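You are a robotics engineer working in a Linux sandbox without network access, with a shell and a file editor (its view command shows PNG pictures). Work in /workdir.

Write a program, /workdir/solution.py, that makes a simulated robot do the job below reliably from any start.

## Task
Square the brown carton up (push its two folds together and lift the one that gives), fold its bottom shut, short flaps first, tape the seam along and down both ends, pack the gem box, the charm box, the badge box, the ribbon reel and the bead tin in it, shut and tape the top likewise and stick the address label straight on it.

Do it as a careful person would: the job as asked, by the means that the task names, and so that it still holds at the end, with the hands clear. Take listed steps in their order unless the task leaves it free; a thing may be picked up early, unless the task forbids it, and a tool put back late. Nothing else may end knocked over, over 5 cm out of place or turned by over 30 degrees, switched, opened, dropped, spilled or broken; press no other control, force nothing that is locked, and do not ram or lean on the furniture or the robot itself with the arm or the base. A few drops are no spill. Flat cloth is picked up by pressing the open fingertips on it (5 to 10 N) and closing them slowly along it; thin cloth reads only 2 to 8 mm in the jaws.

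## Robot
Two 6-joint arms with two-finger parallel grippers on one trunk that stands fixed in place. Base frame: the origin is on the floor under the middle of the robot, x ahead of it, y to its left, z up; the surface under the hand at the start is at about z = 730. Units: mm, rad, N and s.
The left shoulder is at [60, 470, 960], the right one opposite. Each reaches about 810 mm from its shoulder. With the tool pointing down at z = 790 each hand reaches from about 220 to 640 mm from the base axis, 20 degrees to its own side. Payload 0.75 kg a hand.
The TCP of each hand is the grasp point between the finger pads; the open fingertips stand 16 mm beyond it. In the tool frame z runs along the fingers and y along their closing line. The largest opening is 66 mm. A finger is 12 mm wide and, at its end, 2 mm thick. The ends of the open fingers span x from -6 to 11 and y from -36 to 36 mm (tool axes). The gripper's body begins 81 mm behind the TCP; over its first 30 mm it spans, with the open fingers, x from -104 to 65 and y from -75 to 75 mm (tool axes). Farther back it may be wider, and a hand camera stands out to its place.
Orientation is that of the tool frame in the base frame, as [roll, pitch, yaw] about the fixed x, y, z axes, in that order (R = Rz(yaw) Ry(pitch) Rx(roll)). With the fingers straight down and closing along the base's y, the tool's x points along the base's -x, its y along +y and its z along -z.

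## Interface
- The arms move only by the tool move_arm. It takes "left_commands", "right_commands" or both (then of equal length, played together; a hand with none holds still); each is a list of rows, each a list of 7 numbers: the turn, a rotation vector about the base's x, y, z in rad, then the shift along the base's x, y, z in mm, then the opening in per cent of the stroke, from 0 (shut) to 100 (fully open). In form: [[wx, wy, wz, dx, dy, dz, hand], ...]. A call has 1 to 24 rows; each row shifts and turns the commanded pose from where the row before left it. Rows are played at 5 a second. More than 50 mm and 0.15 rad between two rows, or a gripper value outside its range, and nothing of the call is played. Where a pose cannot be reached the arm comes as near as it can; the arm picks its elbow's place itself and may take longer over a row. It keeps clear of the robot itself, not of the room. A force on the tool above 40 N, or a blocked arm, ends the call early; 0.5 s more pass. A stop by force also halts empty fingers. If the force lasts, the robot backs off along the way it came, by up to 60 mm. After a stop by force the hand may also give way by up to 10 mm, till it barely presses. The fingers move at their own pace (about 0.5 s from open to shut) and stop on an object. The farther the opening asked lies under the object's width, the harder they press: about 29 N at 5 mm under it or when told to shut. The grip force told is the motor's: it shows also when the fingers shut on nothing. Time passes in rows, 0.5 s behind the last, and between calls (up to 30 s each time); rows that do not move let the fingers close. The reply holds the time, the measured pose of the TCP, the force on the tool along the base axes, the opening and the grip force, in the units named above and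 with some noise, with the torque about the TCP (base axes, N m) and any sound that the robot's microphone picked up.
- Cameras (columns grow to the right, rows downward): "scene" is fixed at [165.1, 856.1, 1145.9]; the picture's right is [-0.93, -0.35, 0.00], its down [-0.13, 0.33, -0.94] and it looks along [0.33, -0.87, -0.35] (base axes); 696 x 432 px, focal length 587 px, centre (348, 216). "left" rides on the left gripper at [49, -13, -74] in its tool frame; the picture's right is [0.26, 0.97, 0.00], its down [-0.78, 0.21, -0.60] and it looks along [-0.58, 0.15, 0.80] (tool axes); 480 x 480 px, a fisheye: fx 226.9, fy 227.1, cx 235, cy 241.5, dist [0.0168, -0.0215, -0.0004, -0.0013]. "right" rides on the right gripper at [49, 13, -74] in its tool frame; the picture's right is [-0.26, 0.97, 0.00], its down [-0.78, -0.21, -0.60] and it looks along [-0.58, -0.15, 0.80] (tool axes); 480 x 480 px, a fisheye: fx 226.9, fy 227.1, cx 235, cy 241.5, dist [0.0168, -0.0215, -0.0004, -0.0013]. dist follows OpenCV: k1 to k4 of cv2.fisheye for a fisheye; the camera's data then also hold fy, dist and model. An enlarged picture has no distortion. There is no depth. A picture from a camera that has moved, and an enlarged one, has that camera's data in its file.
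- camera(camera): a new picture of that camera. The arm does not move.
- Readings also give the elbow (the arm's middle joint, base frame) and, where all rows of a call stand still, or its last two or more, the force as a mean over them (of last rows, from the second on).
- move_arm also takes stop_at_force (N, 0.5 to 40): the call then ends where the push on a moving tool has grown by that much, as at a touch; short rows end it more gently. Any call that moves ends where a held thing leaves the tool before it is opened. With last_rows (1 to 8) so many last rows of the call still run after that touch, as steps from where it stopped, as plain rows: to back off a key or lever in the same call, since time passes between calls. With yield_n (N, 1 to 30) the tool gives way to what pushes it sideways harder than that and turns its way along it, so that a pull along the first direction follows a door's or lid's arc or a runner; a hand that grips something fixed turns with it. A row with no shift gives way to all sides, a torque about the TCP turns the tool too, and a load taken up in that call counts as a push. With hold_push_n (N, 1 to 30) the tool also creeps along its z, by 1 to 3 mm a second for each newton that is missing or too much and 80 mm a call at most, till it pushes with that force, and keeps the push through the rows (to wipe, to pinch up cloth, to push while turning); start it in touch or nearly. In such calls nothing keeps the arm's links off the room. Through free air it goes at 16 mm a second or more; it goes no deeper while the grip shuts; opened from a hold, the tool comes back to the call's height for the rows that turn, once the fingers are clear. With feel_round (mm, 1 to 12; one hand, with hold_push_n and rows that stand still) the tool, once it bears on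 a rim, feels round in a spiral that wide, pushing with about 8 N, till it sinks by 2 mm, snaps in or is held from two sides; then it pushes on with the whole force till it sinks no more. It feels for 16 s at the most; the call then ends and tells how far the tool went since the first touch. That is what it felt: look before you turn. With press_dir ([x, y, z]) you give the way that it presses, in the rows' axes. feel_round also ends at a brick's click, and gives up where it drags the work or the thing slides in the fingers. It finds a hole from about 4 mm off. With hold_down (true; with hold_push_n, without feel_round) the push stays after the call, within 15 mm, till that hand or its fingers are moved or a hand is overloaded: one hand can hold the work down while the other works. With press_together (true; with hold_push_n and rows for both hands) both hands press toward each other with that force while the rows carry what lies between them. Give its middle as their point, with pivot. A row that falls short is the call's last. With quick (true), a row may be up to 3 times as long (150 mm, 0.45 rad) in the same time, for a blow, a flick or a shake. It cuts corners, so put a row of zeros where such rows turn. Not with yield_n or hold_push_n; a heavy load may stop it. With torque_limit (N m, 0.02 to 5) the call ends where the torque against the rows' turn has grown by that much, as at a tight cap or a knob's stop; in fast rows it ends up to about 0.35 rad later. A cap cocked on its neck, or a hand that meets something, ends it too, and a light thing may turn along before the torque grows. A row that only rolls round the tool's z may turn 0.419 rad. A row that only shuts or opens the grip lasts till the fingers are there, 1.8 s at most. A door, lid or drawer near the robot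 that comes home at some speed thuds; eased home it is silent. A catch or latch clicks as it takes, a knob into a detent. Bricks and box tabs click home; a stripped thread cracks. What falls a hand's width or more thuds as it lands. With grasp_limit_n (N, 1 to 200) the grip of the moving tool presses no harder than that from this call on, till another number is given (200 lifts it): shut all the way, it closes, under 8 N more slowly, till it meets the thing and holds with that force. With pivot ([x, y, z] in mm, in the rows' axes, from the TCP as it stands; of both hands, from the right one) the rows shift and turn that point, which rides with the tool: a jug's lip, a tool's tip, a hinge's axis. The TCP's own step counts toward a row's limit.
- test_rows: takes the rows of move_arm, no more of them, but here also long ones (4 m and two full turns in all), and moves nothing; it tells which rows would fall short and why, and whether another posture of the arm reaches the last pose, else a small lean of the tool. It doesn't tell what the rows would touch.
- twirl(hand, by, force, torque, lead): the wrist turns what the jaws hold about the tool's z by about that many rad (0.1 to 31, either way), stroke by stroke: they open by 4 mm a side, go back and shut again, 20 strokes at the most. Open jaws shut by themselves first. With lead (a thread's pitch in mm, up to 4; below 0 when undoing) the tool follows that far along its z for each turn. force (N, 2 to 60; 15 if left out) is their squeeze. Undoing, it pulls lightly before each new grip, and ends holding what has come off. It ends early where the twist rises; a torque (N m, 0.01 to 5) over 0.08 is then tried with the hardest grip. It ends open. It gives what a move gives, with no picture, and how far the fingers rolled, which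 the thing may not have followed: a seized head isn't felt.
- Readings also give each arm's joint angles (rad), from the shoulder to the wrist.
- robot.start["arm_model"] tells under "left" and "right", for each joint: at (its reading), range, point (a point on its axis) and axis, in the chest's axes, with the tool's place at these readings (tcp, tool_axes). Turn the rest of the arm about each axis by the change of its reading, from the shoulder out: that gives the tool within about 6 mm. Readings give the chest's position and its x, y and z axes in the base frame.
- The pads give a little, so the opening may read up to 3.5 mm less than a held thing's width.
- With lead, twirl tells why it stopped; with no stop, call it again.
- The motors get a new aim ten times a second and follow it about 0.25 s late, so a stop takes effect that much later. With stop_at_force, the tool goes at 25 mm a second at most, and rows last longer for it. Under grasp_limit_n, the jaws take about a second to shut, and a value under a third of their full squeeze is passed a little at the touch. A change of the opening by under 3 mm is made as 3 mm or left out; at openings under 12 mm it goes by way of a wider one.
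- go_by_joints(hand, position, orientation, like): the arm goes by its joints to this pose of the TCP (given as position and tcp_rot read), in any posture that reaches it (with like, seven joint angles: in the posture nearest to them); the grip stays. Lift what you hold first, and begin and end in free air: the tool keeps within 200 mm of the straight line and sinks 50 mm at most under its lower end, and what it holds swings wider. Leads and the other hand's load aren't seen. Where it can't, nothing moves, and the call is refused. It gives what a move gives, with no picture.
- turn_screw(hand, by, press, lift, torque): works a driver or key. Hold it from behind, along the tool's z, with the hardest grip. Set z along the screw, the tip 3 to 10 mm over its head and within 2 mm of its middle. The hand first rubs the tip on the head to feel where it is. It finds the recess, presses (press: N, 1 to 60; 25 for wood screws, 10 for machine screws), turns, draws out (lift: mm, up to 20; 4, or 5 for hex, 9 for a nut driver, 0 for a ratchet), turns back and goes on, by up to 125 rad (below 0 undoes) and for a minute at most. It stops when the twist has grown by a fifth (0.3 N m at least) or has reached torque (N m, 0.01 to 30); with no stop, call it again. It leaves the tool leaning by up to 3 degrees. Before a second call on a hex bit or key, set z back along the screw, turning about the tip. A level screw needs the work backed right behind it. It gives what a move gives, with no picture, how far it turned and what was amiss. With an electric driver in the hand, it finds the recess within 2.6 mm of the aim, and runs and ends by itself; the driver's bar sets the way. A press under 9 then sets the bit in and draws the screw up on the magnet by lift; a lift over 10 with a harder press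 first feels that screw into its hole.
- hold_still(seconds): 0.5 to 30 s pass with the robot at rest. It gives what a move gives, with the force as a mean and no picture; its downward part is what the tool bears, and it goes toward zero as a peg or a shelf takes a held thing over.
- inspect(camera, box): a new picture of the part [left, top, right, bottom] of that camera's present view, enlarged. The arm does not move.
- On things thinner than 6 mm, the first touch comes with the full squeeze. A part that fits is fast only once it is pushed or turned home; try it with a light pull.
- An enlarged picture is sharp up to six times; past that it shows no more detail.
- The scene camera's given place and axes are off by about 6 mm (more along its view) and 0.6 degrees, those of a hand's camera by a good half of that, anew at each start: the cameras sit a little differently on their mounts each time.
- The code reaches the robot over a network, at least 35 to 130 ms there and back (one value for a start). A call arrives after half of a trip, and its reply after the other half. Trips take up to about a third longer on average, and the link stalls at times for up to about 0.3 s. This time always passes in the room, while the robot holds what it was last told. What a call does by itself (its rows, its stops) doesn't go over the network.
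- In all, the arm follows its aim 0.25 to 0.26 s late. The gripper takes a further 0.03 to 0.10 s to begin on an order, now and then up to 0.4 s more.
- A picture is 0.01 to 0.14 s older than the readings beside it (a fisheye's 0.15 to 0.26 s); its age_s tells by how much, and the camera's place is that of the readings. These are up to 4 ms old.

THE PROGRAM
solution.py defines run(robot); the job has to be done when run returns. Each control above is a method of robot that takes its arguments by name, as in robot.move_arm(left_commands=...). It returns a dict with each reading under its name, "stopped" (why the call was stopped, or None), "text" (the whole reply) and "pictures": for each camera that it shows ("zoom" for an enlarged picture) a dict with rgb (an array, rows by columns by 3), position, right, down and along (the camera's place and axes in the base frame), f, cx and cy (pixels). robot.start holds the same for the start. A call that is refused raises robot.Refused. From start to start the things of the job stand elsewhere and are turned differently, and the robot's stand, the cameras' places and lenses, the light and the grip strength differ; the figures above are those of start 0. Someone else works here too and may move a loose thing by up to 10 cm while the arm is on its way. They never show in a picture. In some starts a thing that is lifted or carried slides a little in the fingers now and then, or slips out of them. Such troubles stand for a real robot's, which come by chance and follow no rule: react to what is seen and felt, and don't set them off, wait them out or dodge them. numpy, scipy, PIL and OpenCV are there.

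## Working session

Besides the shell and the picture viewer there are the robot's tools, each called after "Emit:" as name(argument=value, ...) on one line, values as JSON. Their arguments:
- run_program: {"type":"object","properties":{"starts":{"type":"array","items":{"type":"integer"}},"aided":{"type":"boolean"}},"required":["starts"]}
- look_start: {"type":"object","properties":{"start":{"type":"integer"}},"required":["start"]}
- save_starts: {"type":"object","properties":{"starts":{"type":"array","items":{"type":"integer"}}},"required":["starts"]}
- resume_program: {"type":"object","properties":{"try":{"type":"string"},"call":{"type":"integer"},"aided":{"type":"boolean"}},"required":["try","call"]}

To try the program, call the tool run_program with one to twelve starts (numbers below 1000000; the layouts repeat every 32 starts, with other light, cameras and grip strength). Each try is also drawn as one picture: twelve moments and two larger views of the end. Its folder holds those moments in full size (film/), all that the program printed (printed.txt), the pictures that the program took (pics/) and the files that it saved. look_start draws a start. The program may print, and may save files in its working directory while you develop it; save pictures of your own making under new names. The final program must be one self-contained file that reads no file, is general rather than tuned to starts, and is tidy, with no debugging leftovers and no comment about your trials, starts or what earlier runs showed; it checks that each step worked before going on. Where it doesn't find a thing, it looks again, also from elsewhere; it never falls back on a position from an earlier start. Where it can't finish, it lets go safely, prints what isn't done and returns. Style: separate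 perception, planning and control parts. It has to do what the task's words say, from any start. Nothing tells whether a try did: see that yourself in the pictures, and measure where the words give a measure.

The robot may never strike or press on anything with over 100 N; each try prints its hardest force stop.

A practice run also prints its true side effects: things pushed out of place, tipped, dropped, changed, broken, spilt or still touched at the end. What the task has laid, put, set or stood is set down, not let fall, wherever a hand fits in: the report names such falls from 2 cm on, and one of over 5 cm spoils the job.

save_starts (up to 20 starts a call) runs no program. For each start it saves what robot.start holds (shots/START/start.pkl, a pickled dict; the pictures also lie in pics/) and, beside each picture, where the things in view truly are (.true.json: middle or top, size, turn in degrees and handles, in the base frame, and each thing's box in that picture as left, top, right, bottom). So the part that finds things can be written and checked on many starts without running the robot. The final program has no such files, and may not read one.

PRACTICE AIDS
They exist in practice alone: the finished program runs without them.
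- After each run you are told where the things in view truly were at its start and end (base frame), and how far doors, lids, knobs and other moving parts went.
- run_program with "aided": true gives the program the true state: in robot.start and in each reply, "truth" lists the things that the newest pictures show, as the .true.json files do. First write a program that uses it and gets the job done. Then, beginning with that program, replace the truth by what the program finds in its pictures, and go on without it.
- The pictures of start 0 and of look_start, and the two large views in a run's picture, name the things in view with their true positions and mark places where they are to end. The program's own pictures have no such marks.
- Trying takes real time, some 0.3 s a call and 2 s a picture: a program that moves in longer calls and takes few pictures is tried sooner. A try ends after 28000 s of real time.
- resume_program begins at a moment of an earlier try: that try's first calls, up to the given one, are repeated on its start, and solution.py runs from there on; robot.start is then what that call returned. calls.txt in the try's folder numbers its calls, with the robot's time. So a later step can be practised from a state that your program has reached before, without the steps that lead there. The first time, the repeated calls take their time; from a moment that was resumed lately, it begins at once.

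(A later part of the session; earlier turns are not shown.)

View /tmp/a.png

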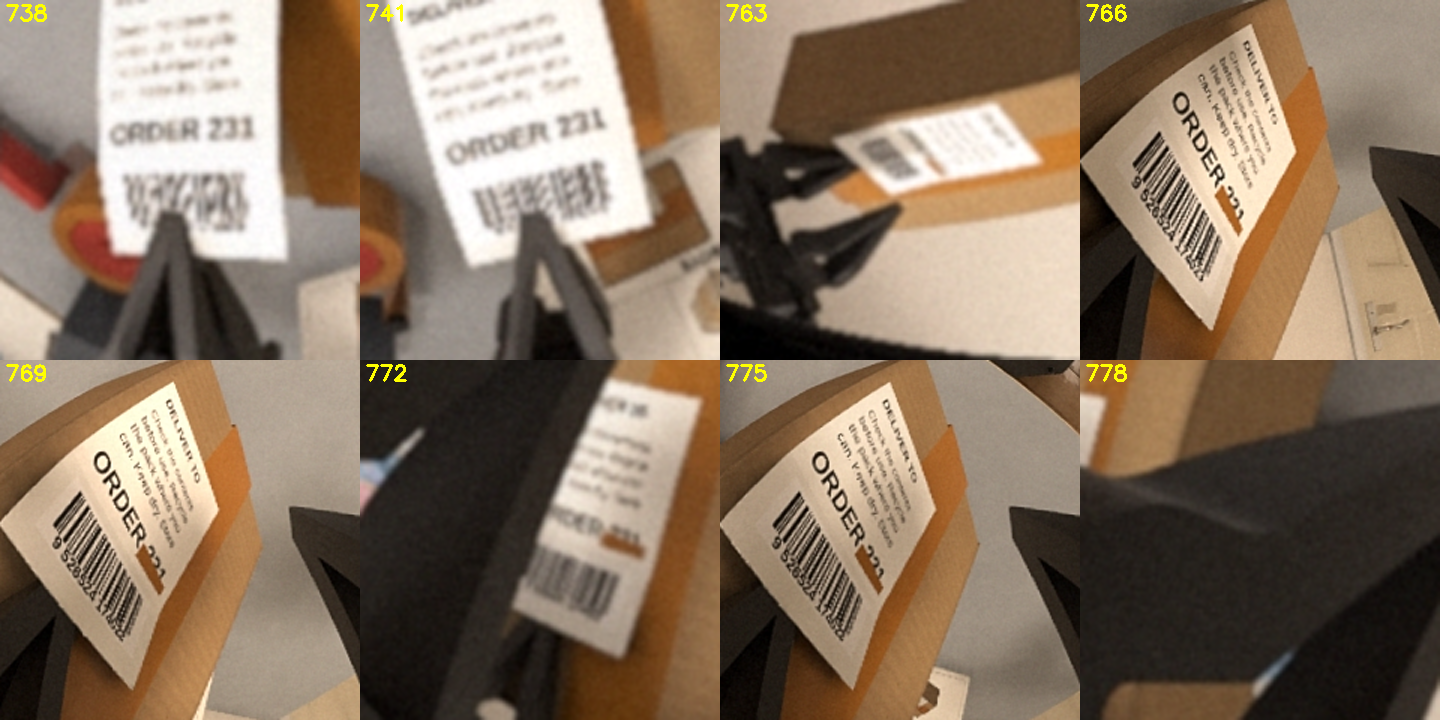

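```bash
cd /workdir; wc -l src/*.py; cat src/n_job.py
```

```text
   204 src/a_kin.py
   307 src/b_shapes.py
   125 src/c_cam.py
   111 src/d_cal.py
   240 src/e_see.py
   121 src/g_route.py
   400 src/h_plan.py
   228 src/k_ctl.py
   198 src/m_crew.py
   523 src/n_job.py
  2457 total


# ---------------------------------------------------------------- the job
def both(make):
    return {side: make(side) for side in SIDE}


def along(K, *force):
    return K[:3, :3] @ force


def persist(crew, step, *args, sides=tuple(SIDE)):
    """Do a step; where it goes wrong, back off and begin it anew."""
    for tries_left in range(3, -1, -1):
        try:
            return step(crew, *args)
        except (Stuck, crew.robot.Refused) as trouble:
            print('%s; backing off' % trouble)
            note('     at', _trace(trouble))
            crew.back_off(sides)
            if not tries_left:
                raise


def drag_flat(crew, spot):
    """Slide the flat carton under the fingertips of both hands."""
    carton = crew.world.carton
    C = carton.T
    for side in SIDE:
        crew.fly(side, drag_pose(C, side, 60), drag_pose(C, side, 0), drag_pose(spot, side, 0))
    carton.expect(np.r_[spot[:2, 3], yaw_of(spot), carton.x[3:]])
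    crew.move(**both(lambda s: drag_pose(C, s, 15)), grip=both(lambda s: 0))
    crew.move(**both(lambda s: drag_pose(C, s, -4)), step=6)
    crew.move(**both(lambda s: drag_pose(spot, s, -4)), step=12, turn=0.05)
    crew.move(**both(lambda s: drag_pose(spot, s, 60)))


def pin_ledge(crew, C):
    """Nudge the end of the upper layer with the left fingertips, and press them on the lower one; tells their pose."""
    level, up = crew.touch('left', ledge_pose(C @ shift(8, 0, 0), 4)) + 4 - 2 * BOARD, 3
    place = lambda inward, height: ledge_pose(C @ shift(inward, 0, 0), level + height)
    for inward in (5, 10, 15):
        crew.move([place(inward, 14), place(inward - 16, 14), place(inward - 16, up), place(inward - 12, up)], step=8)
        crew.settle('left')
        crew.move([place(inward - 1, up), place(inward, -1)], step=3)
        crew.move([place(inward, -1)] * 3, push={'left': along(C, 1, 0, -19)})
        height = crew.height('left', place(inward, 0))
        log('   ledge', level, inward, height, apply(inv(C) @ crew.arm['left'].at, TIP))
        if -1.8 < height < 2:
            return place(inward, 0)
        up -= 2 * np.sign(height)
    raise Stuck('the lower layer was not felt')


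def open_folds(crew):
    """Pin the lower layer, push the far fold toward the near one and lead it up and over till the creases give."""
    carton = crew.world.carton
    C, wall = carton.T, min(carton.wall, 58)
    crew.fly('right', above(fold_pose(C, wall, 32), 70), *(fold_pose(C, a) for a in (wall, 90, 132)))
    crew.fly('left', *ledge_way_out(C)[::-1], ledge_pose(C, 0))
    crew.move(ledge_way_out(C)[0], above(fold_pose(C, wall, 32), 20), grip={'left': 0, 'right': 40})
    crew.move(right=fold_pose(C, wall, 32), step=8)
    crew.settle('right')
    pin = pin_ledge(crew, C)
    carton.expect(*(np.r_[carton.x[:4], a, OPEN, 0] for a in (87, 70, 50, 25)))
    arc = lambda a, b, step: [fold_pose(C, w) for w in np.linspace(a, b, 2 + int(abs(b - a) / step))]
    crew.move(right=fold_pose(C, wall), step=4)
    crew.move(right=arc(wall, 134, 4))
    for _ in range(2):
        crew.move(right=arc(134, 58, 7) + arc(58, 134, 7), step=15)
        crew.wait(5)
    crew.move(right=arc(134, 58, 7), step=15)
    crew.move(above(pin, 8), fold_pose(C, 58, 10))
    crew.move(ledge_way_out(C), [above(fold_pose(C, 58, 60), height) for height in (20, 60)])


def square_carton(crew):
    for attempt in range(6):
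        carton = crew.find_carton()
        if carton.wall > 82 - 2 * attempt:
            return
        spot = squaring_spot(crew.world) if carton.wall < 10 and attempt != 3 else None
        if spot is None:
            open_folds(crew)
        else:
            drag_flat(crew, spot)
    raise Stuck('the carton does not stay square')


def carry_carton(crew, K, rise):
    """Take the carton by a flap and stand it with its middle at K; with things in it, it is only slid."""
    carton = crew.world.carton
    (side, path), least = carrying(crew.world, K, 2 if crew.world.packed else 15, [s for s in SIDE if not crew.arm[s].holds])
    log('carry', side, least)
    crew.rest(other(side))
    crew.fly(side, *path)
    crew.move(**{side: path[0]}, grip={side: 40})
    crew.move(**{side: path[1]}, step=15)
    crew.settle(side, within=2)
    crew.fingers(**{side: 0})
    if not 1 < crew.arm[side].width < 8:
        raise Stuck('the flap was missed')
    carton.expect(carton.standing(K, rise, carton.bends if carton.rise else OPEN))
    crew.move(**{side: path[2:-2]}, step=15, turn=0.08)
    crew.move(**{side: above(path[-2], -2)}, step=6)
    crew.fingers(**{side: 40})
    crew.move(**{side: path[-1]}, step=15)


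def lead_carton(crew, way, end, rise):
    """Take the carton between both hands and lead it along a way, after which its middle is at `end`."""
    carton, hands, middles = crew.world.carton, way.hands, way.middles
    squeeze = lambda K: both(lambda s: along(K @ CLAMP, -8 * SIDE[s], 0, 0))
    for side in SIDE:
        crew.fly(side, drawn_back(hands[side][0], 55), *hands[side])
    carton.expect(carton.standing(end, rise, carton.bends if rise == carton.rise else OPEN))
    crew.fingers(left=STROKE, right=STROKE)
    crew.move(**both(lambda s: drawn_back(hands[s][0], 15)), step=15)
    crew.settle(*SIDE, within=2)
    crew.move(**both(lambda s: hands[s][0]), step=5)
    crew.move(**both(lambda s: [hands[s][0]] * 3), push=squeeze(middles[0]))
    crew.move(**both(lambda s: above(hands[s][0], way.lift)), push=squeeze(middles[0]), step=5)
    for k in range(1, len(middles), 3):
        crew.move(**both(lambda s: [above(T, way.lift) for T in hands[s][k:k + 3]]), push=squeeze(middles[k + 2]), step=15, turn=0.08)
    crew.move(**both(lambda s: above(hands[s][-1], -2)), push=squeeze(middles[-1]), step=5)
    crew.move(**both(lambda s: [above(hands[s][-1], -2)] * 3))
    crew.move(**both(lambda s: above(drawn_back(hands[s][-1], 20), -10)), step=5)
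    crew.move(**both(lambda s: drawn_back(hands[s][-1], 55)), step=15)


def stand_at_best(crew, spots, margins, rise, enough=8, or_else=None):
    """Bring the carton to a spot that suits the next step, unless it stands at one. `or_else` asks for less."""
    carton = crew.find_carton()
    if carton.rise and min(margins(carton.K)) >= enough:
        return
    best, wanted = choose(spots, margins, 20)
    if wanted < enough and or_else:
        return stand_at_best(crew, spots, or_else, rise)
    note('spot', np.round([*best[:2, 3], yaw_of(best), *margins(best)]).astype(int))
    for _ in range(3):
        if carton.rise and min(margins(carton.K)) >= min(wanted - 8, enough):
            return
        if carton.bends[2:].max() < 25:
            carry_carton(crew, best, rise)
        else:
            way, least = sliding(crew.world, best)
            note('slide', least)
            lead_carton(crew, way, best, rise)
        crew.find_carton()
    if not carton.rise:
        raise Stuck('the carton does not stay up')


def stand_for_shutting(crew, rise, open_ends=True):
    margins = lambda K: shutting_margins(crew.world, K, rise, open_ends)
    stand_at_best(crew, shutting_spots(crew.world, rise), margins, rise, 8 if open_ends else -2)


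def fold_short_flaps(crew):
    """Lay both short flaps over and pinch them far in, so that they spring back no further than level."""
    carton = crew.world.carton
    K, again = carton.K, carton.bends[:2].min() > 45
    paths = both(lambda s: short_flap_path(K, s))
    for side in SIDE:
        crew.fly(side, *paths[side], end_pose(K, side, 15, -30), *short_flap_exit(K, side))
    carton.expect(carton.bent(85, 0, 0))
    crew.move(**both(lambda s: paths[s][:2]), grip=both(lambda s: STROKE))
    crew.move(**both(lambda s: paths[s][2:7]), step=8, push=both(lambda s: along(K, -3.5 * SIDE[s], 0, -2.5)))
    crew.move(**both(lambda s: paths[s][7:]), step=8, push=both(lambda s: along(K, -SIDE[s], 0, -4)))
    for across in (16, 6, -3):
        crew.move(**both(lambda s: end_pose(K, s, 14, -4, across)), step=5, push=both(lambda s: (0, 0, -4)))
        note('   short', *(crew.arm[s].lag @ K[:3, :3] for s in SIDE))
        if max(arm.lag[2] for arm in crew.arm.values()) < 7:
            break
        crew.move(**both(lambda s: end_pose(K, s, 14, 18, across - 9)), step=5)
    else:
        raise Stuck('a short flap catches on the walls')
    crew.move(**both(lambda s: end_pose(K, s, 12, -30)), step=8, push=both(lambda s: (0, 0, -2)))
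    for _ in range(3):
        with contextlib.suppress(Slipped):
            crew.fingers(**both(lambda s: carton.pinch))
            break
    crew.wait(0.5)
    widths = [crew.arm[s].width for s in SIDE]
    log('   pinch', widths)
    crew.fingers(left=STROKE, right=STROKE)
    crew.move(**both(lambda s: short_flap_exit(K, s)), step=20)
    carton.doubts = ()
    if max(widths) > 40 and not again:
        raise Stuck('a short flap does not go in')


def hold_down(crew, K):
    """Set the left hand's two fingertips on the two long flaps."""
    crew.move(hold_pose(K, 10), grip={'left': 50}, push={'left': (0, 0, -3)}, step=5)
    crew.move(hold_pose(K, -1), push={'left': (0, 0, -12)}, step=5)
    log('hold', crew.arm['left'].lag)
    if abs(crew.arm['left'].lag[2]) > 8:
        raise Stuck('the long flaps do not lie level')


def fold_long_flaps(crew):
    """Fold the long flaps one after the other; the left hand is left holding both down."""
    carton = crew.find_carton()
    K = carton.K
    if carton.bends[2:].min() > 75:
        crew.fly('left', hold_pose(K, 50), hold_pose(K, 0))
        return hold_down(crew, K)
    anvil = anvil_path(K) if carton.bends[3] < 25 else anvil_path(K)[:1] * 3
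    crew.fly('left', *anvil, far_flap_pose(K, 0, 25), hold_pose(K, 0))
    crew.fly('right', near_flap_pose(K, 0, 25, 60), near_flap_pose(K, 0, 15), near_flap_pose(K, 90, x=-25))
    carton.expect(carton.bent(90, 90, 90), carton.bent(85, 0, 50), carton.bent(85, 50, 50))
    crew.move(anvil[0], near_flap_pose(K, 0, 25, 60), grip={'left': 45, 'right': STROKE})
    crew.move(anvil[1:], [near_flap_pose(K, 0, 15), near_flap_pose(K, 0)])
    stages = [np.linspace(a, b, 5)[1:] for a, b in ((0, 20), (20, 45), (45, 70), (70, 90))]
    for bends in stages:
        b = bends[-1]
        crew.move([anvil[-1]] * 4, [near_flap_pose(K, bend) for bend in bends], step=8,
                  push={'left': along(K, 0, 6 * cs(b), 0), 'right': along(K, 0, -6 * cs(b), -6 * sn(b))})
        log('   near', crew.arm['right'].lag @ K[:3, :3])
        if crew.arm['right'].lag @ K[:3, 1] > 8:
            carton.pinch -= 4
            raise Stuck('a long flap catches on the short ones')
    pin = near_flap_pose(K, 90, up=-1)
    crew.move(right=pin, push={'right': (0, 0, -14)})
    log('   near', crew.arm['right'].lag @ K[:3, :3])
    crew.move([left_on_top(K, 150, -65, 50), left_on_top(K, 150, -110, 55)])
    crew.move(far_flap_pose(K, 0, 25), grip={'left': 0})
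    for bends in stages:
        b = bends[-1]
        crew.move([far_flap_pose(K, bend) for bend in bends], [pin] * 4, step=8,
                  push={'left': along(K, 0, 5 * cs(b), -5 * sn(b)), 'right': along(K, 0, -3 * cs(b), -14)})
    crew.move(far_flap_pose(K, 90, up=-1), push={'left': (0, 0, -16)})
    crew.move(right=near_flap_pose(K, 90, up=3), push={'right': (0, 0, -4)})
    crew.move(right=near_flap_pose(K, 90, up=3, x=-25), push={'right': (0, 0, -4)}, step=10)
    crew.move(right=near_flap_pose(K, 90, up=-1, x=-25), push={'right': (0, 0, -14)})
    crew.move(far_flap_pose(K, 90, up=10), push={'left': (0, 0, -3)})
    hold_down(crew, K)
    crew.move(right=near_flap_pose(K, 90, up=12, x=-25), step=5)
    crew.move(right=near_flap_pose(K, 90, 40, 100, x=-25))


def take_gun(crew):
    world, arm = crew.world, crew.arm['right']
    gun = world.gun
    crew.find(gun, ('right', 260, 65))
    G = gun.T @ Gun.MIDDLE
    path = gun_path(G, world.solids(gun))[0]
    crew.fly('right', *path)
    crew.move(right=path[1:3], grip={'right': STROKE}, step=15)
    if crew.update(gun, crew.look('right')) > 8:
        raise Stuck('the tape gun was moved')
    crew.move(right=path[3], step=15)
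    crew.settle('right')
    crew.fingers(right=0)
    log('gun width', arm.width)
    gun.home = path[-1] if gun.home is None else gun.home
    if not 12 < arm.width < 26:
        raise Stuck('the handle was missed')
    crew.hold('right', gun, GUN_HELD, gun.home, 5.0)
    crew.move(right=above(path[-1], 200), step=15)


def tape_seam(crew):
    """Run the gun up the far end, along the seam and down the near end, while the left hand holds the carton."""
    world, carton = crew.world, crew.world.carton
    crew.update(carton, *(crew.look_at('right', carton.centre, 300, 45, turn) for turn in (-30, 30)))
    if carton.bends[2:].min() < 75:
        raise Stuck('a long flap has come up')
    persist(crew, take_gun, sides=('right',))
    K, arm = carton.K, crew.arm['right']
    crew.fly('right', *(roller_pose(K, GUN_HELD, *p, 12) for p in UP_FAR_END + ONTO_TOP + OFF_TOP + DOWN_NEAR_END + OFF_NEAR_END))
    held = crew.in_hand('right', world.gun, GUN_HELD)
    note('   gun', world.gun.match.share, apply(held, Gun.ROLLER) - apply(GUN_HELD, Gun.ROLLER))

    def roll(path, force=(0, 0, 0), step=5):
        """Tells whether tape was heard to come off the roll."""
        crew.move(right=[roller_pose(K, held, *p, 12) for p in path], push={'right': along(K, *force)}, step=step)
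        lag = apply(inv(K) @ arm.at @ held, Gun.ROLLER) - apply(inv(K) @ arm.goal @ held, Gun.ROLLER)
        log('   roll', path[-1], lag)
        if arm.width < 10 or np.linalg.norm(lag) > 35:
            raise Stuck('the tape gun has caught')
        _tg(K, held, path)
        return 'rip' in crew.reply['text']

    hold = crew.arm['left'].goal
    crew.move(hold, push={'left': (0, 0, -17)})
    roll(UP_FAR_END[:3], step=15)
    crew.settle('right')
    roll(UP_FAR_END[3:4], (7.5, 0, 0))
    roll(UP_FAR_END[4:], (7.5, 0, 0))
    roll(ONTO_TOP[:3], step=6)
    roll(ONTO_TOP[3:], (0, 0, -9), step=3)
    roll([(-45, 12, 22)], (0, 0, -9))
    crew.move(hold)
    crew.move([above(hold, 30), left_on_top(K, 150, -110, 65)], step=15, grip={'left': 0})
    for s in (0, 50, 100):
        roll([(s, 12, 26 + s / 10)], (0, 0, -9))
    crew.fly('left', side_hold_pose(K @ shift(0, -20, 0), 50), side_hold_pose(K, 0))
    crew.move(side_hold_pose(K, 15), step=15)
    crew.move(side_hold_pose(K, -1), push={'left': (0, 0, -15)}, step=5)
    roll(OFF_TOP[:1], (0, 0, -9), step=3)
    roll(OFF_TOP[1:], step=4)
    s, z, lean = DOWN_NEAR_END[0]
    for higher in (0, 7, 14):
        if roll([(s, z + higher, lean)], (-8, 0, 0), step=2):
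            break
    for stroke in (DOWN_NEAR_END[1:], DOWN_NEAR_END[1::-1]):
        roll(stroke, (-8, 0, 0))
    roll(OFF_TOP[-1:], step=8)
    roll(OFF_NEAR_END, step=10)
    crew.move(side_hold_pose(K, -1))
    crew.move([side_hold_pose(K, 30), drawn_back(side_hold_pose(K, 50), 60)], step=15)
    crew.rest('left')
    crew.put_back('right')
    world.gun.home, carton.sure = None, False


def taped(crew):
    """Look whether tape lies all along the seam and down both ends."""
    carton, views = crew.find_carton(), []
    K = carton.K
    for rise, more in ((40, 0), (55, 25)):
        for side in SIDE:
            end = apply(K, (SIDE[side] * LONG, 0, 20))
            turn = wrap(heading(SIDE[side] * K[:3, 0]) - heading(shoulder(side) - end))
            views.append(crew.look_at(side, end, 230, rise, np.clip(turn, -70 - more, 70 + more)))
        shown = tape_shown(views, K)
        note('   tape', ' '.join('%.0f' % (100 * s) if s < 0.12 else '?' if s > 90 else '+' for s in shown))
        if np.isfinite(shown).all() and shown.min() > 0.04:
            break
    return shown.min() > 0.025


def shut_carton(crew, rise):
    """Fold the upper flaps, short ones first, and tape them."""
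    if crew.find_carton().bends[2:].max() < 25:
        stand_for_shutting(crew, rise)
        fold_short_flaps(crew)
    for _ in range(3):
        stand_for_shutting(crew, rise, False)
        fold_long_flaps(crew)
        tape_seam(crew)
        if taped(crew):
            return
    print('Not done well: the tape does not show all along the seam and down both ends')


def turn_over(crew):
    world, carton = crew.world, crew.find_carton()
    if carton.rise == ON_BOTTOM:
        return
    way, least = turning_over(world)
    if least < -3:
        stand_for_shutting(crew, ON_FLAPS, False)
        way, least = turning_over(world)
    note('turn', way.middles[-1][:2, 3], least)
    lead_carton(crew, way, way.middles[-1] @ pose(rx(180)), ON_BOTTOM)
    if crew.find_carton().rise != ON_BOTTOM:
        raise Stuck('the carton has not turned over')


def take_item(crew, item):
    """Pick an item up with the left hand; tells how it sits there."""
    world, arm = crew.world, crew.arm['left']
    way = picking(item, world.solids(item))[0]
    crew.fly('left', *way)
    crew.move(way[:2], grip={'left': STROKE}, step=15)
    if crew.update(item, crew.look('left')) > 12:
        raise Stuck('the %s was moved' % item.name)
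    way, held, least = picking(item, world.solids(item))
    if gap(way[1], arm.goal)[1] > 0.5:
        raise Stuck('the %s was turned' % item.name)
    crew.move(way[1], step=15)
    crew.settle('left')
    crew.move(way[2], step=8)
    crew.fingers(left=0)
    log('pick', item.name, least, arm.width, arm.lag)
    if not -5 < arm.width - item.width < 3.5:
        raise Stuck('the %s was missed' % item.name)
    crew.hold('left', item, held, way[2])
    item.taken = True
    crew.move(above(way[2], 50), step=12)
    return held


def put_in(crew, item, held):
    """Lower the held item to its berth, or onto what is in its way, and let go; tells whether it is seen in the carton."""
    world, carton, arm = crew.world, crew.world.carton, crew.arm['left']
    packed = [s for earlier in world.packed for s in earlier.solids()]
    crew.fly('left', *lowering(carton, item, held, packed))
    held = crew.in_hand('left', item, held)
    log('   held', item.match.x, item.match.share)
    if item.match.share < 0.5:
        raise Stuck('the %s sits askew in the fingers' % item.name)
    if crew.update(carton, crew.look_at('right', carton.centre, 380, 45, -10)) > 25:
        raise Stuck('the carton was moved')
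    way = lowering(carton, item, held, packed)
    crew.move(way[0], step=15)
    way_out = arm.way_out = way[2::-1]
    crew.move(way[1:4], step=15)
    crew.settle('left')
    for stage in (way[4:5], way[5:]):
        crew.move(stage, step=8)
        log('   down', arm.lag)
        if arm.lag[2] > 10:
            crew.move(above(arm.goal, arm.lag[2] - 3), step=8)
            break
    crew.fingers(left=item.width + 8)
    crew.let_go('left', berth(carton.K, item))
    crew.move([above(arm.goal, way[2][2, 3] - arm.goal[2, 3]), *way_out[1:]], step=15)
    arm.way_out, view = None, crew.look('left')
    _in(item, view)
    return sighted(item, [view], world, False) or seen_inside(item, view, carton.K)


def pack_item(crew, item):
    world, carton = crew.world, crew.find_carton()
    if not (item.taken and seen_inside(item, crew.look_at('left', carton.centre, 320, 85), carton.K)):
        crew.find(item, ('left', 200, 70))
        spots = packing_spots(world)
        stand_at_best(crew, spots, lambda K: packing_margins(world, K, item), ON_BOTTOM, or_else=lambda K: packing_margins(world, K, item, False))
        crew.look_at('right', carton.centre, 380, 45, -10)
        held = take_item(crew, item)
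        stand_at_best(crew, spots, lambda K: packing_margins(world, K), ON_BOTTOM, 2)
        if not put_in(crew, item, held):
            raise Stuck('the %s is not seen in the carton' % item.name)
    world.loose.remove(item)
    world.packed.append(item)


def pack(crew):
    for item in crew.world.items:
        if item not in crew.world.packed:
            persist(crew, pack_item, item)
    crew.world.carton.sure = False


def take_label(crew):
    """Pinch the end of the label that stands out from the feeder, and peel it off."""
    world, label = crew.world, crew.world.label
    crew.find(label, ('right', 220, 65, -30), ('right', 220, 50, 40))
    (yaw, tilt, label.half), least = labelling(world)
    note('label', yaw, tilt, label.half, least)
    L = label.T @ shift(label.hub)
    away = lambda x, z=0: dipped(L @ shift(-x, 0, z), tilt) @ label_grip(yaw)
    crew.fly('right', away(60, 60), away(35), away(0))
    crew.move(right=away(35), grip={'right': 30})
    crew.settle('right')
    crew.move(right=away(0), step=8)
    crew.settle('right')
    crew.fingers(right=0)
    crew.hold('right', label, inv(label_grip(yaw)), away(0))
    crew.move(right=away(5, 30), step=5)
    crew.move(right=away(5, 120), step=15)


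def lay_label(crew):
    """Lay the label on the top, pin its free end and draw the fingers off the other; then press it down all along."""
    world, arm = crew.world, crew.arm['right']
    carton, label = world.carton, world.label
    lay = lambda back, up: dipped(label_place(carton.K, label.half) @ shift(-back, 0, up), 30) @ inv(arm.held)
    crew.fly('right', lay(0, 110), lay(0, 8), lay(60, 80))
    crew.move(right=lay(0, 75), step=10)
    views = [crew.look_at('left', apply(label_place(carton.K, label.half), (20, 0, 30)), 260, 50, turn) for turn in (-20, 20)]
    held = label_in_hand(label, views, arm.at, arm.held)
    note('   label', label.match.x, label.match.share)
    if held is None:
        crew.let_go('right')
        raise Stuck('the label is not in the fingers')
    arm.held = held
    with contextlib.suppress(Stuck):
        crew.update(carton, *views)
    dab = dabbing(world, label_place(carton.K, label.half), lay(0, 8))
    crew.move(right=lay(0, 70), step=10)
    crew.fly('left', dab(42, 90), dab(42, 0), dab(-48, 0))
    crew.settle('right', within=0.7)
    crew.move(right=lay(0, 8), step=5)
    log('laid', arm.lag)
    crew.move(dab(42, 15), grip={'left': 0})
    crew.settle('left', within=3)
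    crew.move(dab(42, -1), push={'left': (0, 0, -12)}, step=5)
    crew.fingers(right=26)
    crew.let_go('right')
    label.laid = True
    crew.move(right=lay(30, 20), step=4)
    crew.move(right=lay(60, 80))
    crew.rest('right')
    for x in np.linspace(50, -50, 7):
        crew.move([above(crew.arm['left'].goal, 8), dab(x, 8), dab(x, 2)], step=10)
        crew.move([dab(x, -1)] * 2, push={'left': (0, 0, -8)})
    crew.move([dab(-50, 8), dab(-50, 60)], step=15)


def stick_label(crew):
    label, carton = crew.world.label, crew.find_carton()
    if not label.laid:
        if not crew.arm['right'].holds:
            take_label(crew)
        lay_label(crew)
    carton.sure = False
    views = crew.find(carton, *CARTON_OUTLOOKS)
    seen = label_on_top(label, views, carton.K)
    note('   label on top', np.round(seen or 0, 1))
    if seen is None or abs(seen[2]) > 8:
        print('Not done well: the label does not lie straight on the top')


STEPS = (('looking the table over', Crew.survey), ('squaring the carton', square_carton),
         ('standing it bottom up', stand_for_shutting, ON_FLAPS), ('shutting and taping its bottom', shut_carton, ON_FLAPS),
         ('turning it over', turn_over), ('packing it', pack), ('shutting and taping its top', shut_carton, ON_BOTTOM),
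         ('sticking the label on', stick_label))


def run(robot):
    crew = Crew(robot)
    for done, (_, *step) in enumerate(STEPS):
        try:
            persist(crew, *step)
        except Exception as trouble:
            print('Giving up (%s). Not done: %s' % (trouble, ', '.join(what for what, *_ in STEPS[done:])))
            break
    crew.clear_away()
```

```bash
cd /workdir; cat src/k_ctl.py src/m_crew.py
```

```text
# ---------------------------------------------------------------- control
STIFFNESS = vec(60, 300, 250, 40, 50, 10)
FRICTION_PLAY = vec(4, 12, 6, 2.5, 2.5, 4.5) * 1e-3


def floats(*parts):
    return [float(x) for part in parts for x in np.ravel(part)]


class Arm:
    """One arm: how its readings err, where it is to be, and what it was last told (exactly so if `in_step`)."""
    idle, holds, in_step, way_out = True, None, False, None

    def __init__(self, side, rig):
        self.side, self.rig = side, rig
        self.offsets, self.camera, self.white = np.zeros(6), None, None
        self.grip = 100.0
        self.load, self.weight = np.zeros((0, 3)), 0.0
        self.bias = np.zeros(6)
        self.assume(self.read)

    @property
    def read(self):
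        r = self.rig.reply
        return pose(Rotation.from_euler('xyz', r[self.side + '_tcp_rot']).as_matrix(), r[self.side + '_position'])

    @property
    def q(self):
        told = np.delete(self.rig.reply[self.side + '_joint angles'], 2)
        q = joints_for(self.side, self.read, told)
        return told if q is None or np.abs(q - told).max() > 0.03 else q

    @property
    def at(self):
        """Where the tool truly is."""
        return chain(self.side, self.q + self.offsets)[0]

    @property
    def goal(self):
        return chain(self.side, self.aim + self.offsets)[0]

    @property
    def lag(self):
        return self.at[:3, 3] - self.goal[:3, 3]

    @property
    def width(self):
        return self.rig.reply[self.side + '_width']

    @property
    def busy(self):
        return self.holds is not None or self.push.any()

    @property
    def points(self):
        """Points on the hand and on what it holds, in the tool's axes."""
        return np.vstack([hand_points(self.width), self.load])

    def place(self, view):
        """Put a view of this arm's camera where that camera truly was."""
        view.tool, view.on_tool, view.white = chain(self.side, view.q + self.offsets)[0], self.camera, self.white
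        view.T = view.tool @ self.camera

    def assume(self, commanded):
        """Start anew from the measured posture, with this as the pose last commanded."""
        self.aim = self.q
        self.commanded = commanded
        sent = joints_for(self.side, commanded, self.aim)
        self.sent = self.aim if sent is None else sent
        self.way, self.push = np.zeros(6), np.zeros(3)

    def give(self, q, force):
        """How far the soft joints must be told ahead to bear the arm's weight and to push with a force."""
        T, pts, axes = chain(self.side, q)
        torque = np.einsum('ij,ij->i', axes, np.cross((T[:3, 3] - pts) / 1000, force + self.weight * UP))
        out = np.cross(axes[1], UP) / 1000
        hand = pts[3] + 0.3 * (T[:3, 3] - pts[3])
        return torque / STIFFNESS - vec(0, 0.04 * (hand - pts[1]) @ out, 0.03 * (hand - pts[2]) @ out, 0, 0, 0)

    def order(self, q, force):
        """The joint angles to command so that the readings come to q."""
        self.way = np.clip(self.way + (q - self.aim) / 0.002, -1, 1)
        self.aim, self.push = q, force
        return q + self.bias + self.way * FRICTION_PLAY + self.give(q, force)


class Rig:
    """Moves the arms in true poses and takes pictures."""

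    def __init__(self, robot):
        self.robot, self.reply = robot, robot.start
        self.arm = {s: Arm(s, self) for s in SIDE}

    def _play(self, orders):
        """Command lists of joint angles."""
        poses = {s: [self.arm[s].commanded] for s in orders}
        for row in zip(*orders.values()):
            ends = {s: chain(s, q)[0] for s, q in zip(orders, row)}
            n = max(1, *(math.ceil(max(d / 49, a / 0.145)) for d, a in (gap(poses[s][-1], ends[s]) for s in orders)))
            for s in orders:
                poses[s] += [blend(poses[s][-1], ends[s], (i + 1) / n) for i in range(n)]
        for first in range(0, len(next(iter(poses.values()))) - 1, 24):
            part = {s: p[first:first + 25] for s, p in poses.items()}
            rows = {s + '_commands': [floats(rotvec(B[:3, :3] @ A[:3, :3].T), B[:3, 3] - A[:3, 3], self.arm[s].grip)
                                      for A, B in zip(p, p[1:])] for s, p in part.items()}
            self.reply = self.robot.move_arm(**rows)
            text = self.reply['text']
            short = [max(float(d), 50 * float(a)) for d, a in re.findall(r'short by ([\d.]+) mm and ([\d.]+) rad', text)]
            if self.reply['stopped'] or ('out of reach' in text and max(short, default=99) > 7):
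                self._broke_off(part)
                raise Slipped('the grip was lost') if 'left the tool' in text else Stuck('a move ended early')
            for s in orders:
                self.arm[s].commanded = part[s][-1]
                self.arm[s].in_step &= not short
        for s in orders:
            self.arm[s].sent = orders[s][-1]

    def _broke_off(self, part):
        for s, arm in self.arm.items():
            arm.in_step = False
            if 'measured one' in self.reply['text']:
                arm.assume(arm.read)
            elif s in part:
                passed = between(part[s][:1] + part[s], 2.0, 0.01)
                arm.assume(min(passed, key=lambda T: np.dot(gap(T, arm.read), (1, 30))))

    def move(self, left=None, right=None, grip=None, push=None, step=35.0, turn=0.11):
        """Lead the tools along straight lines through poses; at the end they push with the forces given."""
        paths = {s: p if isinstance(p, list) else [p] for s, p in zip(SIDE, (left, right)) if p is not None}
        dense = {s: [self.arm[s].goal] for s in paths}
        for ends in zip(*paths.values()):
            starts = [p[-1] for p in dense.values()]
            n = max(1, *(math.ceil(max(d / step, a / turn)) for d, a in map(gap, starts, ends)))
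            for s, A, B in zip(paths, starts, ends):
                dense[s] += [blend(A, B, (i + 1) / n) for i in range(n)]
        postures_ = {}
        for s in paths:
            arm = self.arm[s]
            postures_[s], least = follow(s, dense[s][1:], arm.aim + arm.offsets)
            if least < -0.15:
                raise Stuck('the %s hand cannot reach its place' % s)
        orders = {}
        for s, qs in postures_.items():
            arm = self.arm[s]
            forces = np.linspace(arm.push, np.array((push or {}).get(s, (0, 0, 0)), float), len(qs) + 1)[1:]
            orders[s] = [arm.order(q - arm.offsets, f) for q, f in zip(qs, forces)]
        for s, opening in (grip or {}).items():
            self.arm[s].grip = 100 * min(opening / STROKE, 1.0)
        self._play(orders)

    def settle(self, *sides, within=1.0):
        """Make up for what the tools still lack of their goals, in free air."""
        for _ in range(3):
            orders = {}
            for s in sides:
                arm = self.arm[s]
                d, a = gap(arm.at, arm.goal)
                if d > within or a > 0.012 * within:
                    lack = arm.aim - arm.q
                    arm.bias = arm.sent - arm.q - arm.way * FRICTION_PLAY - arm.give(arm.aim, arm.push)
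                    arm.way = np.where(np.abs(lack) > 0.001, np.sign(lack), arm.way)
                    orders[s] = [arm.order(arm.aim, arm.push)] * 2
            if not orders:
                return
            self._play(orders)
        for s in sides:
            log('      unsettled', s, self.arm[s].lag, self.arm[s].bias * 1000)
            if np.linalg.norm(self.arm[s].lag) > 8:
                self.arm[s].bias = np.zeros(6)
                raise Stuck('the %s hand meets something' % s)

    def fingers(self, **openings):
        for s, opening in openings.items():
            self.arm[s].grip = 100 * min(opening / STROKE, 1.0)
        self._play({s: [self.arm[s].sent] * 3 for s in openings})

    def wait(self, seconds):
        self.reply = self.robot.hold_still(seconds=seconds)

    def jump(self, side, q):
        """Go to a posture close by with the robot's own joint move, which can pass a straight wrist."""
        arm = self.arm[side]
        sent = q + arm.give(q, np.zeros(3))
        T = chain(side, sent)[0]
        self.reply = self.robot.go_by_joints(
            hand=side, position=floats(T[:3, 3]), like=floats(np.insert(sent, 2, 0)),
            orientation=floats(Rotation.from_matrix(T[:3, :3]).as_euler('xyz')))
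        arm.assume(T)
        arm.aim, arm.sent, arm.in_step = q, sent, True

    def swing(self, side, stops, pace=1.0):
        """Turn the joints evenly from one true posture to the next."""
        arm, orders = self.arm[side], []
        arm.bias = np.zeros(6)
        if not arm.in_step:
            with contextlib.suppress(self.robot.Refused):
                self.jump(side, arm.aim)

        def leg(b):
            a = arm.aim
            fine = [chain(side, q)[0] for q in np.linspace(a, b, 11)]
            n = max(np.abs(b - a).max() / 0.2, *(10 * max(d / 44, w / 0.135) for d, w in map(gap, fine, fine[1:])))
            return [arm.order(q, np.zeros(3)) for q in np.linspace(a, b, math.ceil(n / pace + 1e-6) + 1)[1:]]

        for q in stops:
            q = q - arm.offsets
            if q[4] * arm.aim[4] < 0:
                before, after = (arm.aim + q) / 2, (arm.aim + q) / 2
                before[4], after[4] = 0.3 * np.sign(arm.aim[4]), 0.3 * np.sign(q[4])
                self._play({side: orders + leg(before)})
                self.jump(side, after)
                orders = []
            orders += leg(q)
        self._play({side: orders})
        if np.abs(arm.q - arm.aim).max() > 0.8:
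            arm.assume(arm.commanded)
            raise Stuck('the %s arm took another posture' % side)

    def look(self, side):
        arm = self.arm[side]
        self.wait(0.5)
        view = View(self.robot.camera(camera=side)['pictures'][side])
        view.side, view.q, view.opening, view.on_tool = side, arm.q, arm.width, inv(arm.read) @ view.T
        if arm.camera is not None:
            arm.place(view)
        return view


# ---------------------------------------------------------------- control: getting about and looking
# where the camera stands, what it looks at, and its roll: for the left hand, and mirrored for the right
SURVEY = (((380, 370, 1080), (470, 360), 0), ((400, 530, 1060), (470, 540), 0), ((500, 330, 1060), (590, 330), 0), ((440, 120, 1010), (400, 0), -45),
          ((380, 90, 1080), (450, 30), 0), ((540, 70, 950), (650, -50), 75), ((220, 0, 1090), (600, 150), 45),
          ((270, 100, 1070), (750, 200), 105), ((240, 180, 1030), (600, -100), 15), ((230, 470, 1120), (450, 100), -45),
          ((530, 460, 950), (500, -50), 45), ((270, 490, 990), (550, 150), 30), ((230, 450, 1050), (550, 150), 90))
CARTON_OUTLOOKS = (('left', 340, 50, 20), ('right', 340, 50, -20))


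class Crew(Rig):
    """The two arms among the things on the table."""

    def __init__(self, robot):
        super().__init__(robot)
        self.world = World()

    def obstacles(self, side, *without):
        mate = self.arm[other(side)]
        carried = [s.moved(mate.at @ mate.held) for s in mate.holds.own_solids()] if mate.holds else []
        return self.world.solids(*without) + [self.world.top, forearm(mate.side, mate.q + mate.offsets), *hand_solids(mate.at), *carried]

    def go(self, side, q, *without):
        arm = self.arm[side]
        self.swing(side, route(side, arm.aim + arm.offsets, q, self.obstacles(side, *without), arm.points))

    def fly(self, side, *path):
        """Bring a hand to the beginning of a path, in a posture from which it can follow the rest."""
        arm = self.arm[side]
        q, least = best_posture(side, path, arm.aim + arm.offsets)
        if q is None:
            raise Stuck('the %s hand cannot reach its place' % side)
        mate = self.arm[other(side)]
        if mate.idle and clearance(swept(path, arm.points), hand_solids(mate.at)) < 30:
            self.rest(mate.side)
        self.go(side, q)
        arm.idle, arm.way_out = False, None

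    def rest(self, side):
        arm = self.arm[side]
        if np.abs(arm.aim + arm.offsets - REST)[:3].max() > 0.05:
            self.go(side, np.r_[REST[:3], arm.aim[3], 0.5 * np.sign(arm.aim[4]), arm.aim[5]])
        arm.idle = True

    def look(self, side):
        view = super().look(side)
        if self.arm[side].camera is not None:
            view.screens = [self.world.aisle] + hand_solids(self.arm[other(side)].at)
        return view

    def look_at(self, side, target, distance, rise, turn=0.0):
        arm = self.arm[side]
        arm.grip = arm.grip if arm.holds else 100.0
        self.fly(side, outlook(side, target, distance, rise, turn, self.obstacles(side), arm.points))
        arm.idle = True
        return self.look(side)

    def survey(self):
        """Look the table over, learn from that how the arms and cameras truly stand, and find everything."""
        self.wait(1.0)
        self.go('left', REST)
        views = []
        for side in ('right', 'left'):
            mirror = vec(1, SIDE[side], 1)
            for eye, target, roll in SURVEY:
                self.go(side, joints_for(side, aimed(side, eye * mirror, (*target, 750) * mirror, roll * SIDE[side]), REST))
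                views.append(self.look(side))
            self.go(side, REST)
        found, marks, rays = calibrate(views)
        if rays < 500:
            raise Stuck('the cameras see too little to be calibrated')
        for side, arm in self.arm.items():
            arm.offsets, arm.camera = found[side]
            arm.white = table_white([v for v in views if v.side == side])
        for v in views:
            self.arm[v.side].place(v)
        world = self.world
        world.table, world.edge, world.board = TABLE, table_edge(views), board_solid(marks)
        missing = [thing for thing in world.loose if not sighted(thing, views, world)]
        for thing in missing:
            self.seek(thing)
        world.table = np.median([thing.x[3] for thing in world.loose])
        for thing in world.loose:
            thing.x[3] = (thing.x[3] + world.table) / 2

    def seek(self, thing):
        """Look for a thing all over the table, with the hands that are free."""
        views = []
        places = [(self.world.edge + x, y) for y in range(-540, 541, 180) for x in (110, 290)]
        for place in sorted([*places, thing.hint], key=lambda p: np.linalg.norm(np.subtract(p, thing.hint))):
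            side = 'left' if place[1] >= 0 else 'right'
            if not self.arm[side].busy:
                views.append(self.look_at(side, vec(*place, TABLE), 330, 65))
                if sighted(thing, views[-4:], self.world):
                    return
        raise Stuck('the %s is nowhere to be seen' % thing.name)

    def find(self, thing, *outlooks):
        """Look at a thing from some outlooks (hand, distance, rise, turn) till it is seen where it was expected."""
        for _ in range(4):
            thing.x[3], expected = self.world.table, thing.centre
            views = [self.look_at(side, expected, *outlook_) for side, *outlook_ in outlooks]
            if not sighted(thing, views, self.world):
                self.seek(thing)
            elif np.linalg.norm(thing.centre - expected) < 0.25 * thing.size:
                thing.doubts, thing.sure = (), True
                return views
        raise Stuck('the %s cannot be made out' % thing.name)

    def find_carton(self):
        """The carton, looked at anew unless nothing has happened to it since the last time."""
        carton = self.world.carton
        if not carton.sure:
            self.find(carton, *((other(s) if self.arm[s].holds else s, *rest) for s, *rest in CARTON_OUTLOOKS))
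        return carton

    def update(self, thing, *views):
        """Make sure that a thing is still about where it was; tells how far it has moved."""
        expected = thing.centre
        if not sighted(thing, views, self.world, False):
            raise Stuck('the %s is not where it was' % thing.name)
        return np.linalg.norm(thing.centre - expected)

    def hold(self, side, thing, held, taken_at, weight=0.0):
        """Take note that a hand holds a thing, and of the pose in which it can put it back."""
        arm = self.arm[side]
        arm.holds, arm.held, arm.taken_at, arm.weight = thing, held, taken_at, weight
        arm.load, thing.in_hand = apply(held, points_of(thing.own_solids())), True

    def let_go(self, side, T=None):
        arm = self.arm[side]
        if T is not None:
            arm.holds.put(T)
        arm.holds.in_hand = False
        arm.holds, arm.load, arm.weight = None, np.zeros((0, 3)), 0.0

    def in_hand(self, side, thing, held):
        """See how a thing sits in a hand."""
        if self.arm[side].width < 10:
            raise Stuck('the %s has slipped out' % thing.name)
        return seen_in_hand(thing, super().look(side), held)

    def put_back(self, side):
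        arm = self.arm[side]
        place = arm.taken_at
        self.fly(side, above(place, 120), place)
        self.move(**{side: above(place, 2)}, step=15)
        self.fingers(**{side: STROKE})
        self.let_go(side)
        self.move(**{side: [drawn_back(above(place, 2), 20), above(drawn_back(place, 20), 80)]}, step=15)

    def back_off(self, sides):
        """Take some hands off the work, with what they hold put back."""
        self.world.carton.sure = False
        for side in sides:
            arm = self.arm[side]
            if arm.holds is self.world.label:
                return
            if arm.holds and arm.width < 10:
                self.let_go(side)
            if not arm.holds:
                with contextlib.suppress(Stuck):
                    self.fingers(**{side: min(arm.width + 15, STROKE)})
        for side in sides:
            arm = self.arm[side]
            if not arm.idle:
                ways = arm.way_out, above(drawn_back(arm.goal, 40), 70), above(arm.goal, 40), drawn_back(arm.goal, 60)
                for way_out in (way for way in ways if way is not None):
                    with contextlib.suppress(Stuck):
                        self.move(**{side: way_out}, step=15)
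                        break
        for side in sorted(sides, key=lambda s: self.arm[s].busy):
            with contextlib.suppress(Stuck, self.robot.Refused):
                if self.arm[side].holds:
                    self.put_back(side)
                self.rest(side)

    def clear_away(self):
        """Leave both hands empty and away from the work."""
        for side, arm in self.arm.items():
            with contextlib.suppress(Stuck, self.robot.Refused):
                if arm.holds:
                    self.put_back(side)
                self.rest(side)

    def height(self, side, T):
        """How much higher the fingertips are than in the pose T."""
        tips = np.vstack(finger_points(self.arm[side].width))
        return apply(self.arm[side].at, tips)[:, 2].min() - apply(T, tips)[:, 2].min()

    def touch(self, side, T):
        """Set the fingertips down on what lies under the pose T; tells how much higher than there it is."""
        self.move(**{side: above(T, 12)})
        self.move(**{side: above(T, 9)})
        self.settle(side)
        self.move(**{side: above(T, -3)}, step=3)
        return self.height(side, T)
```

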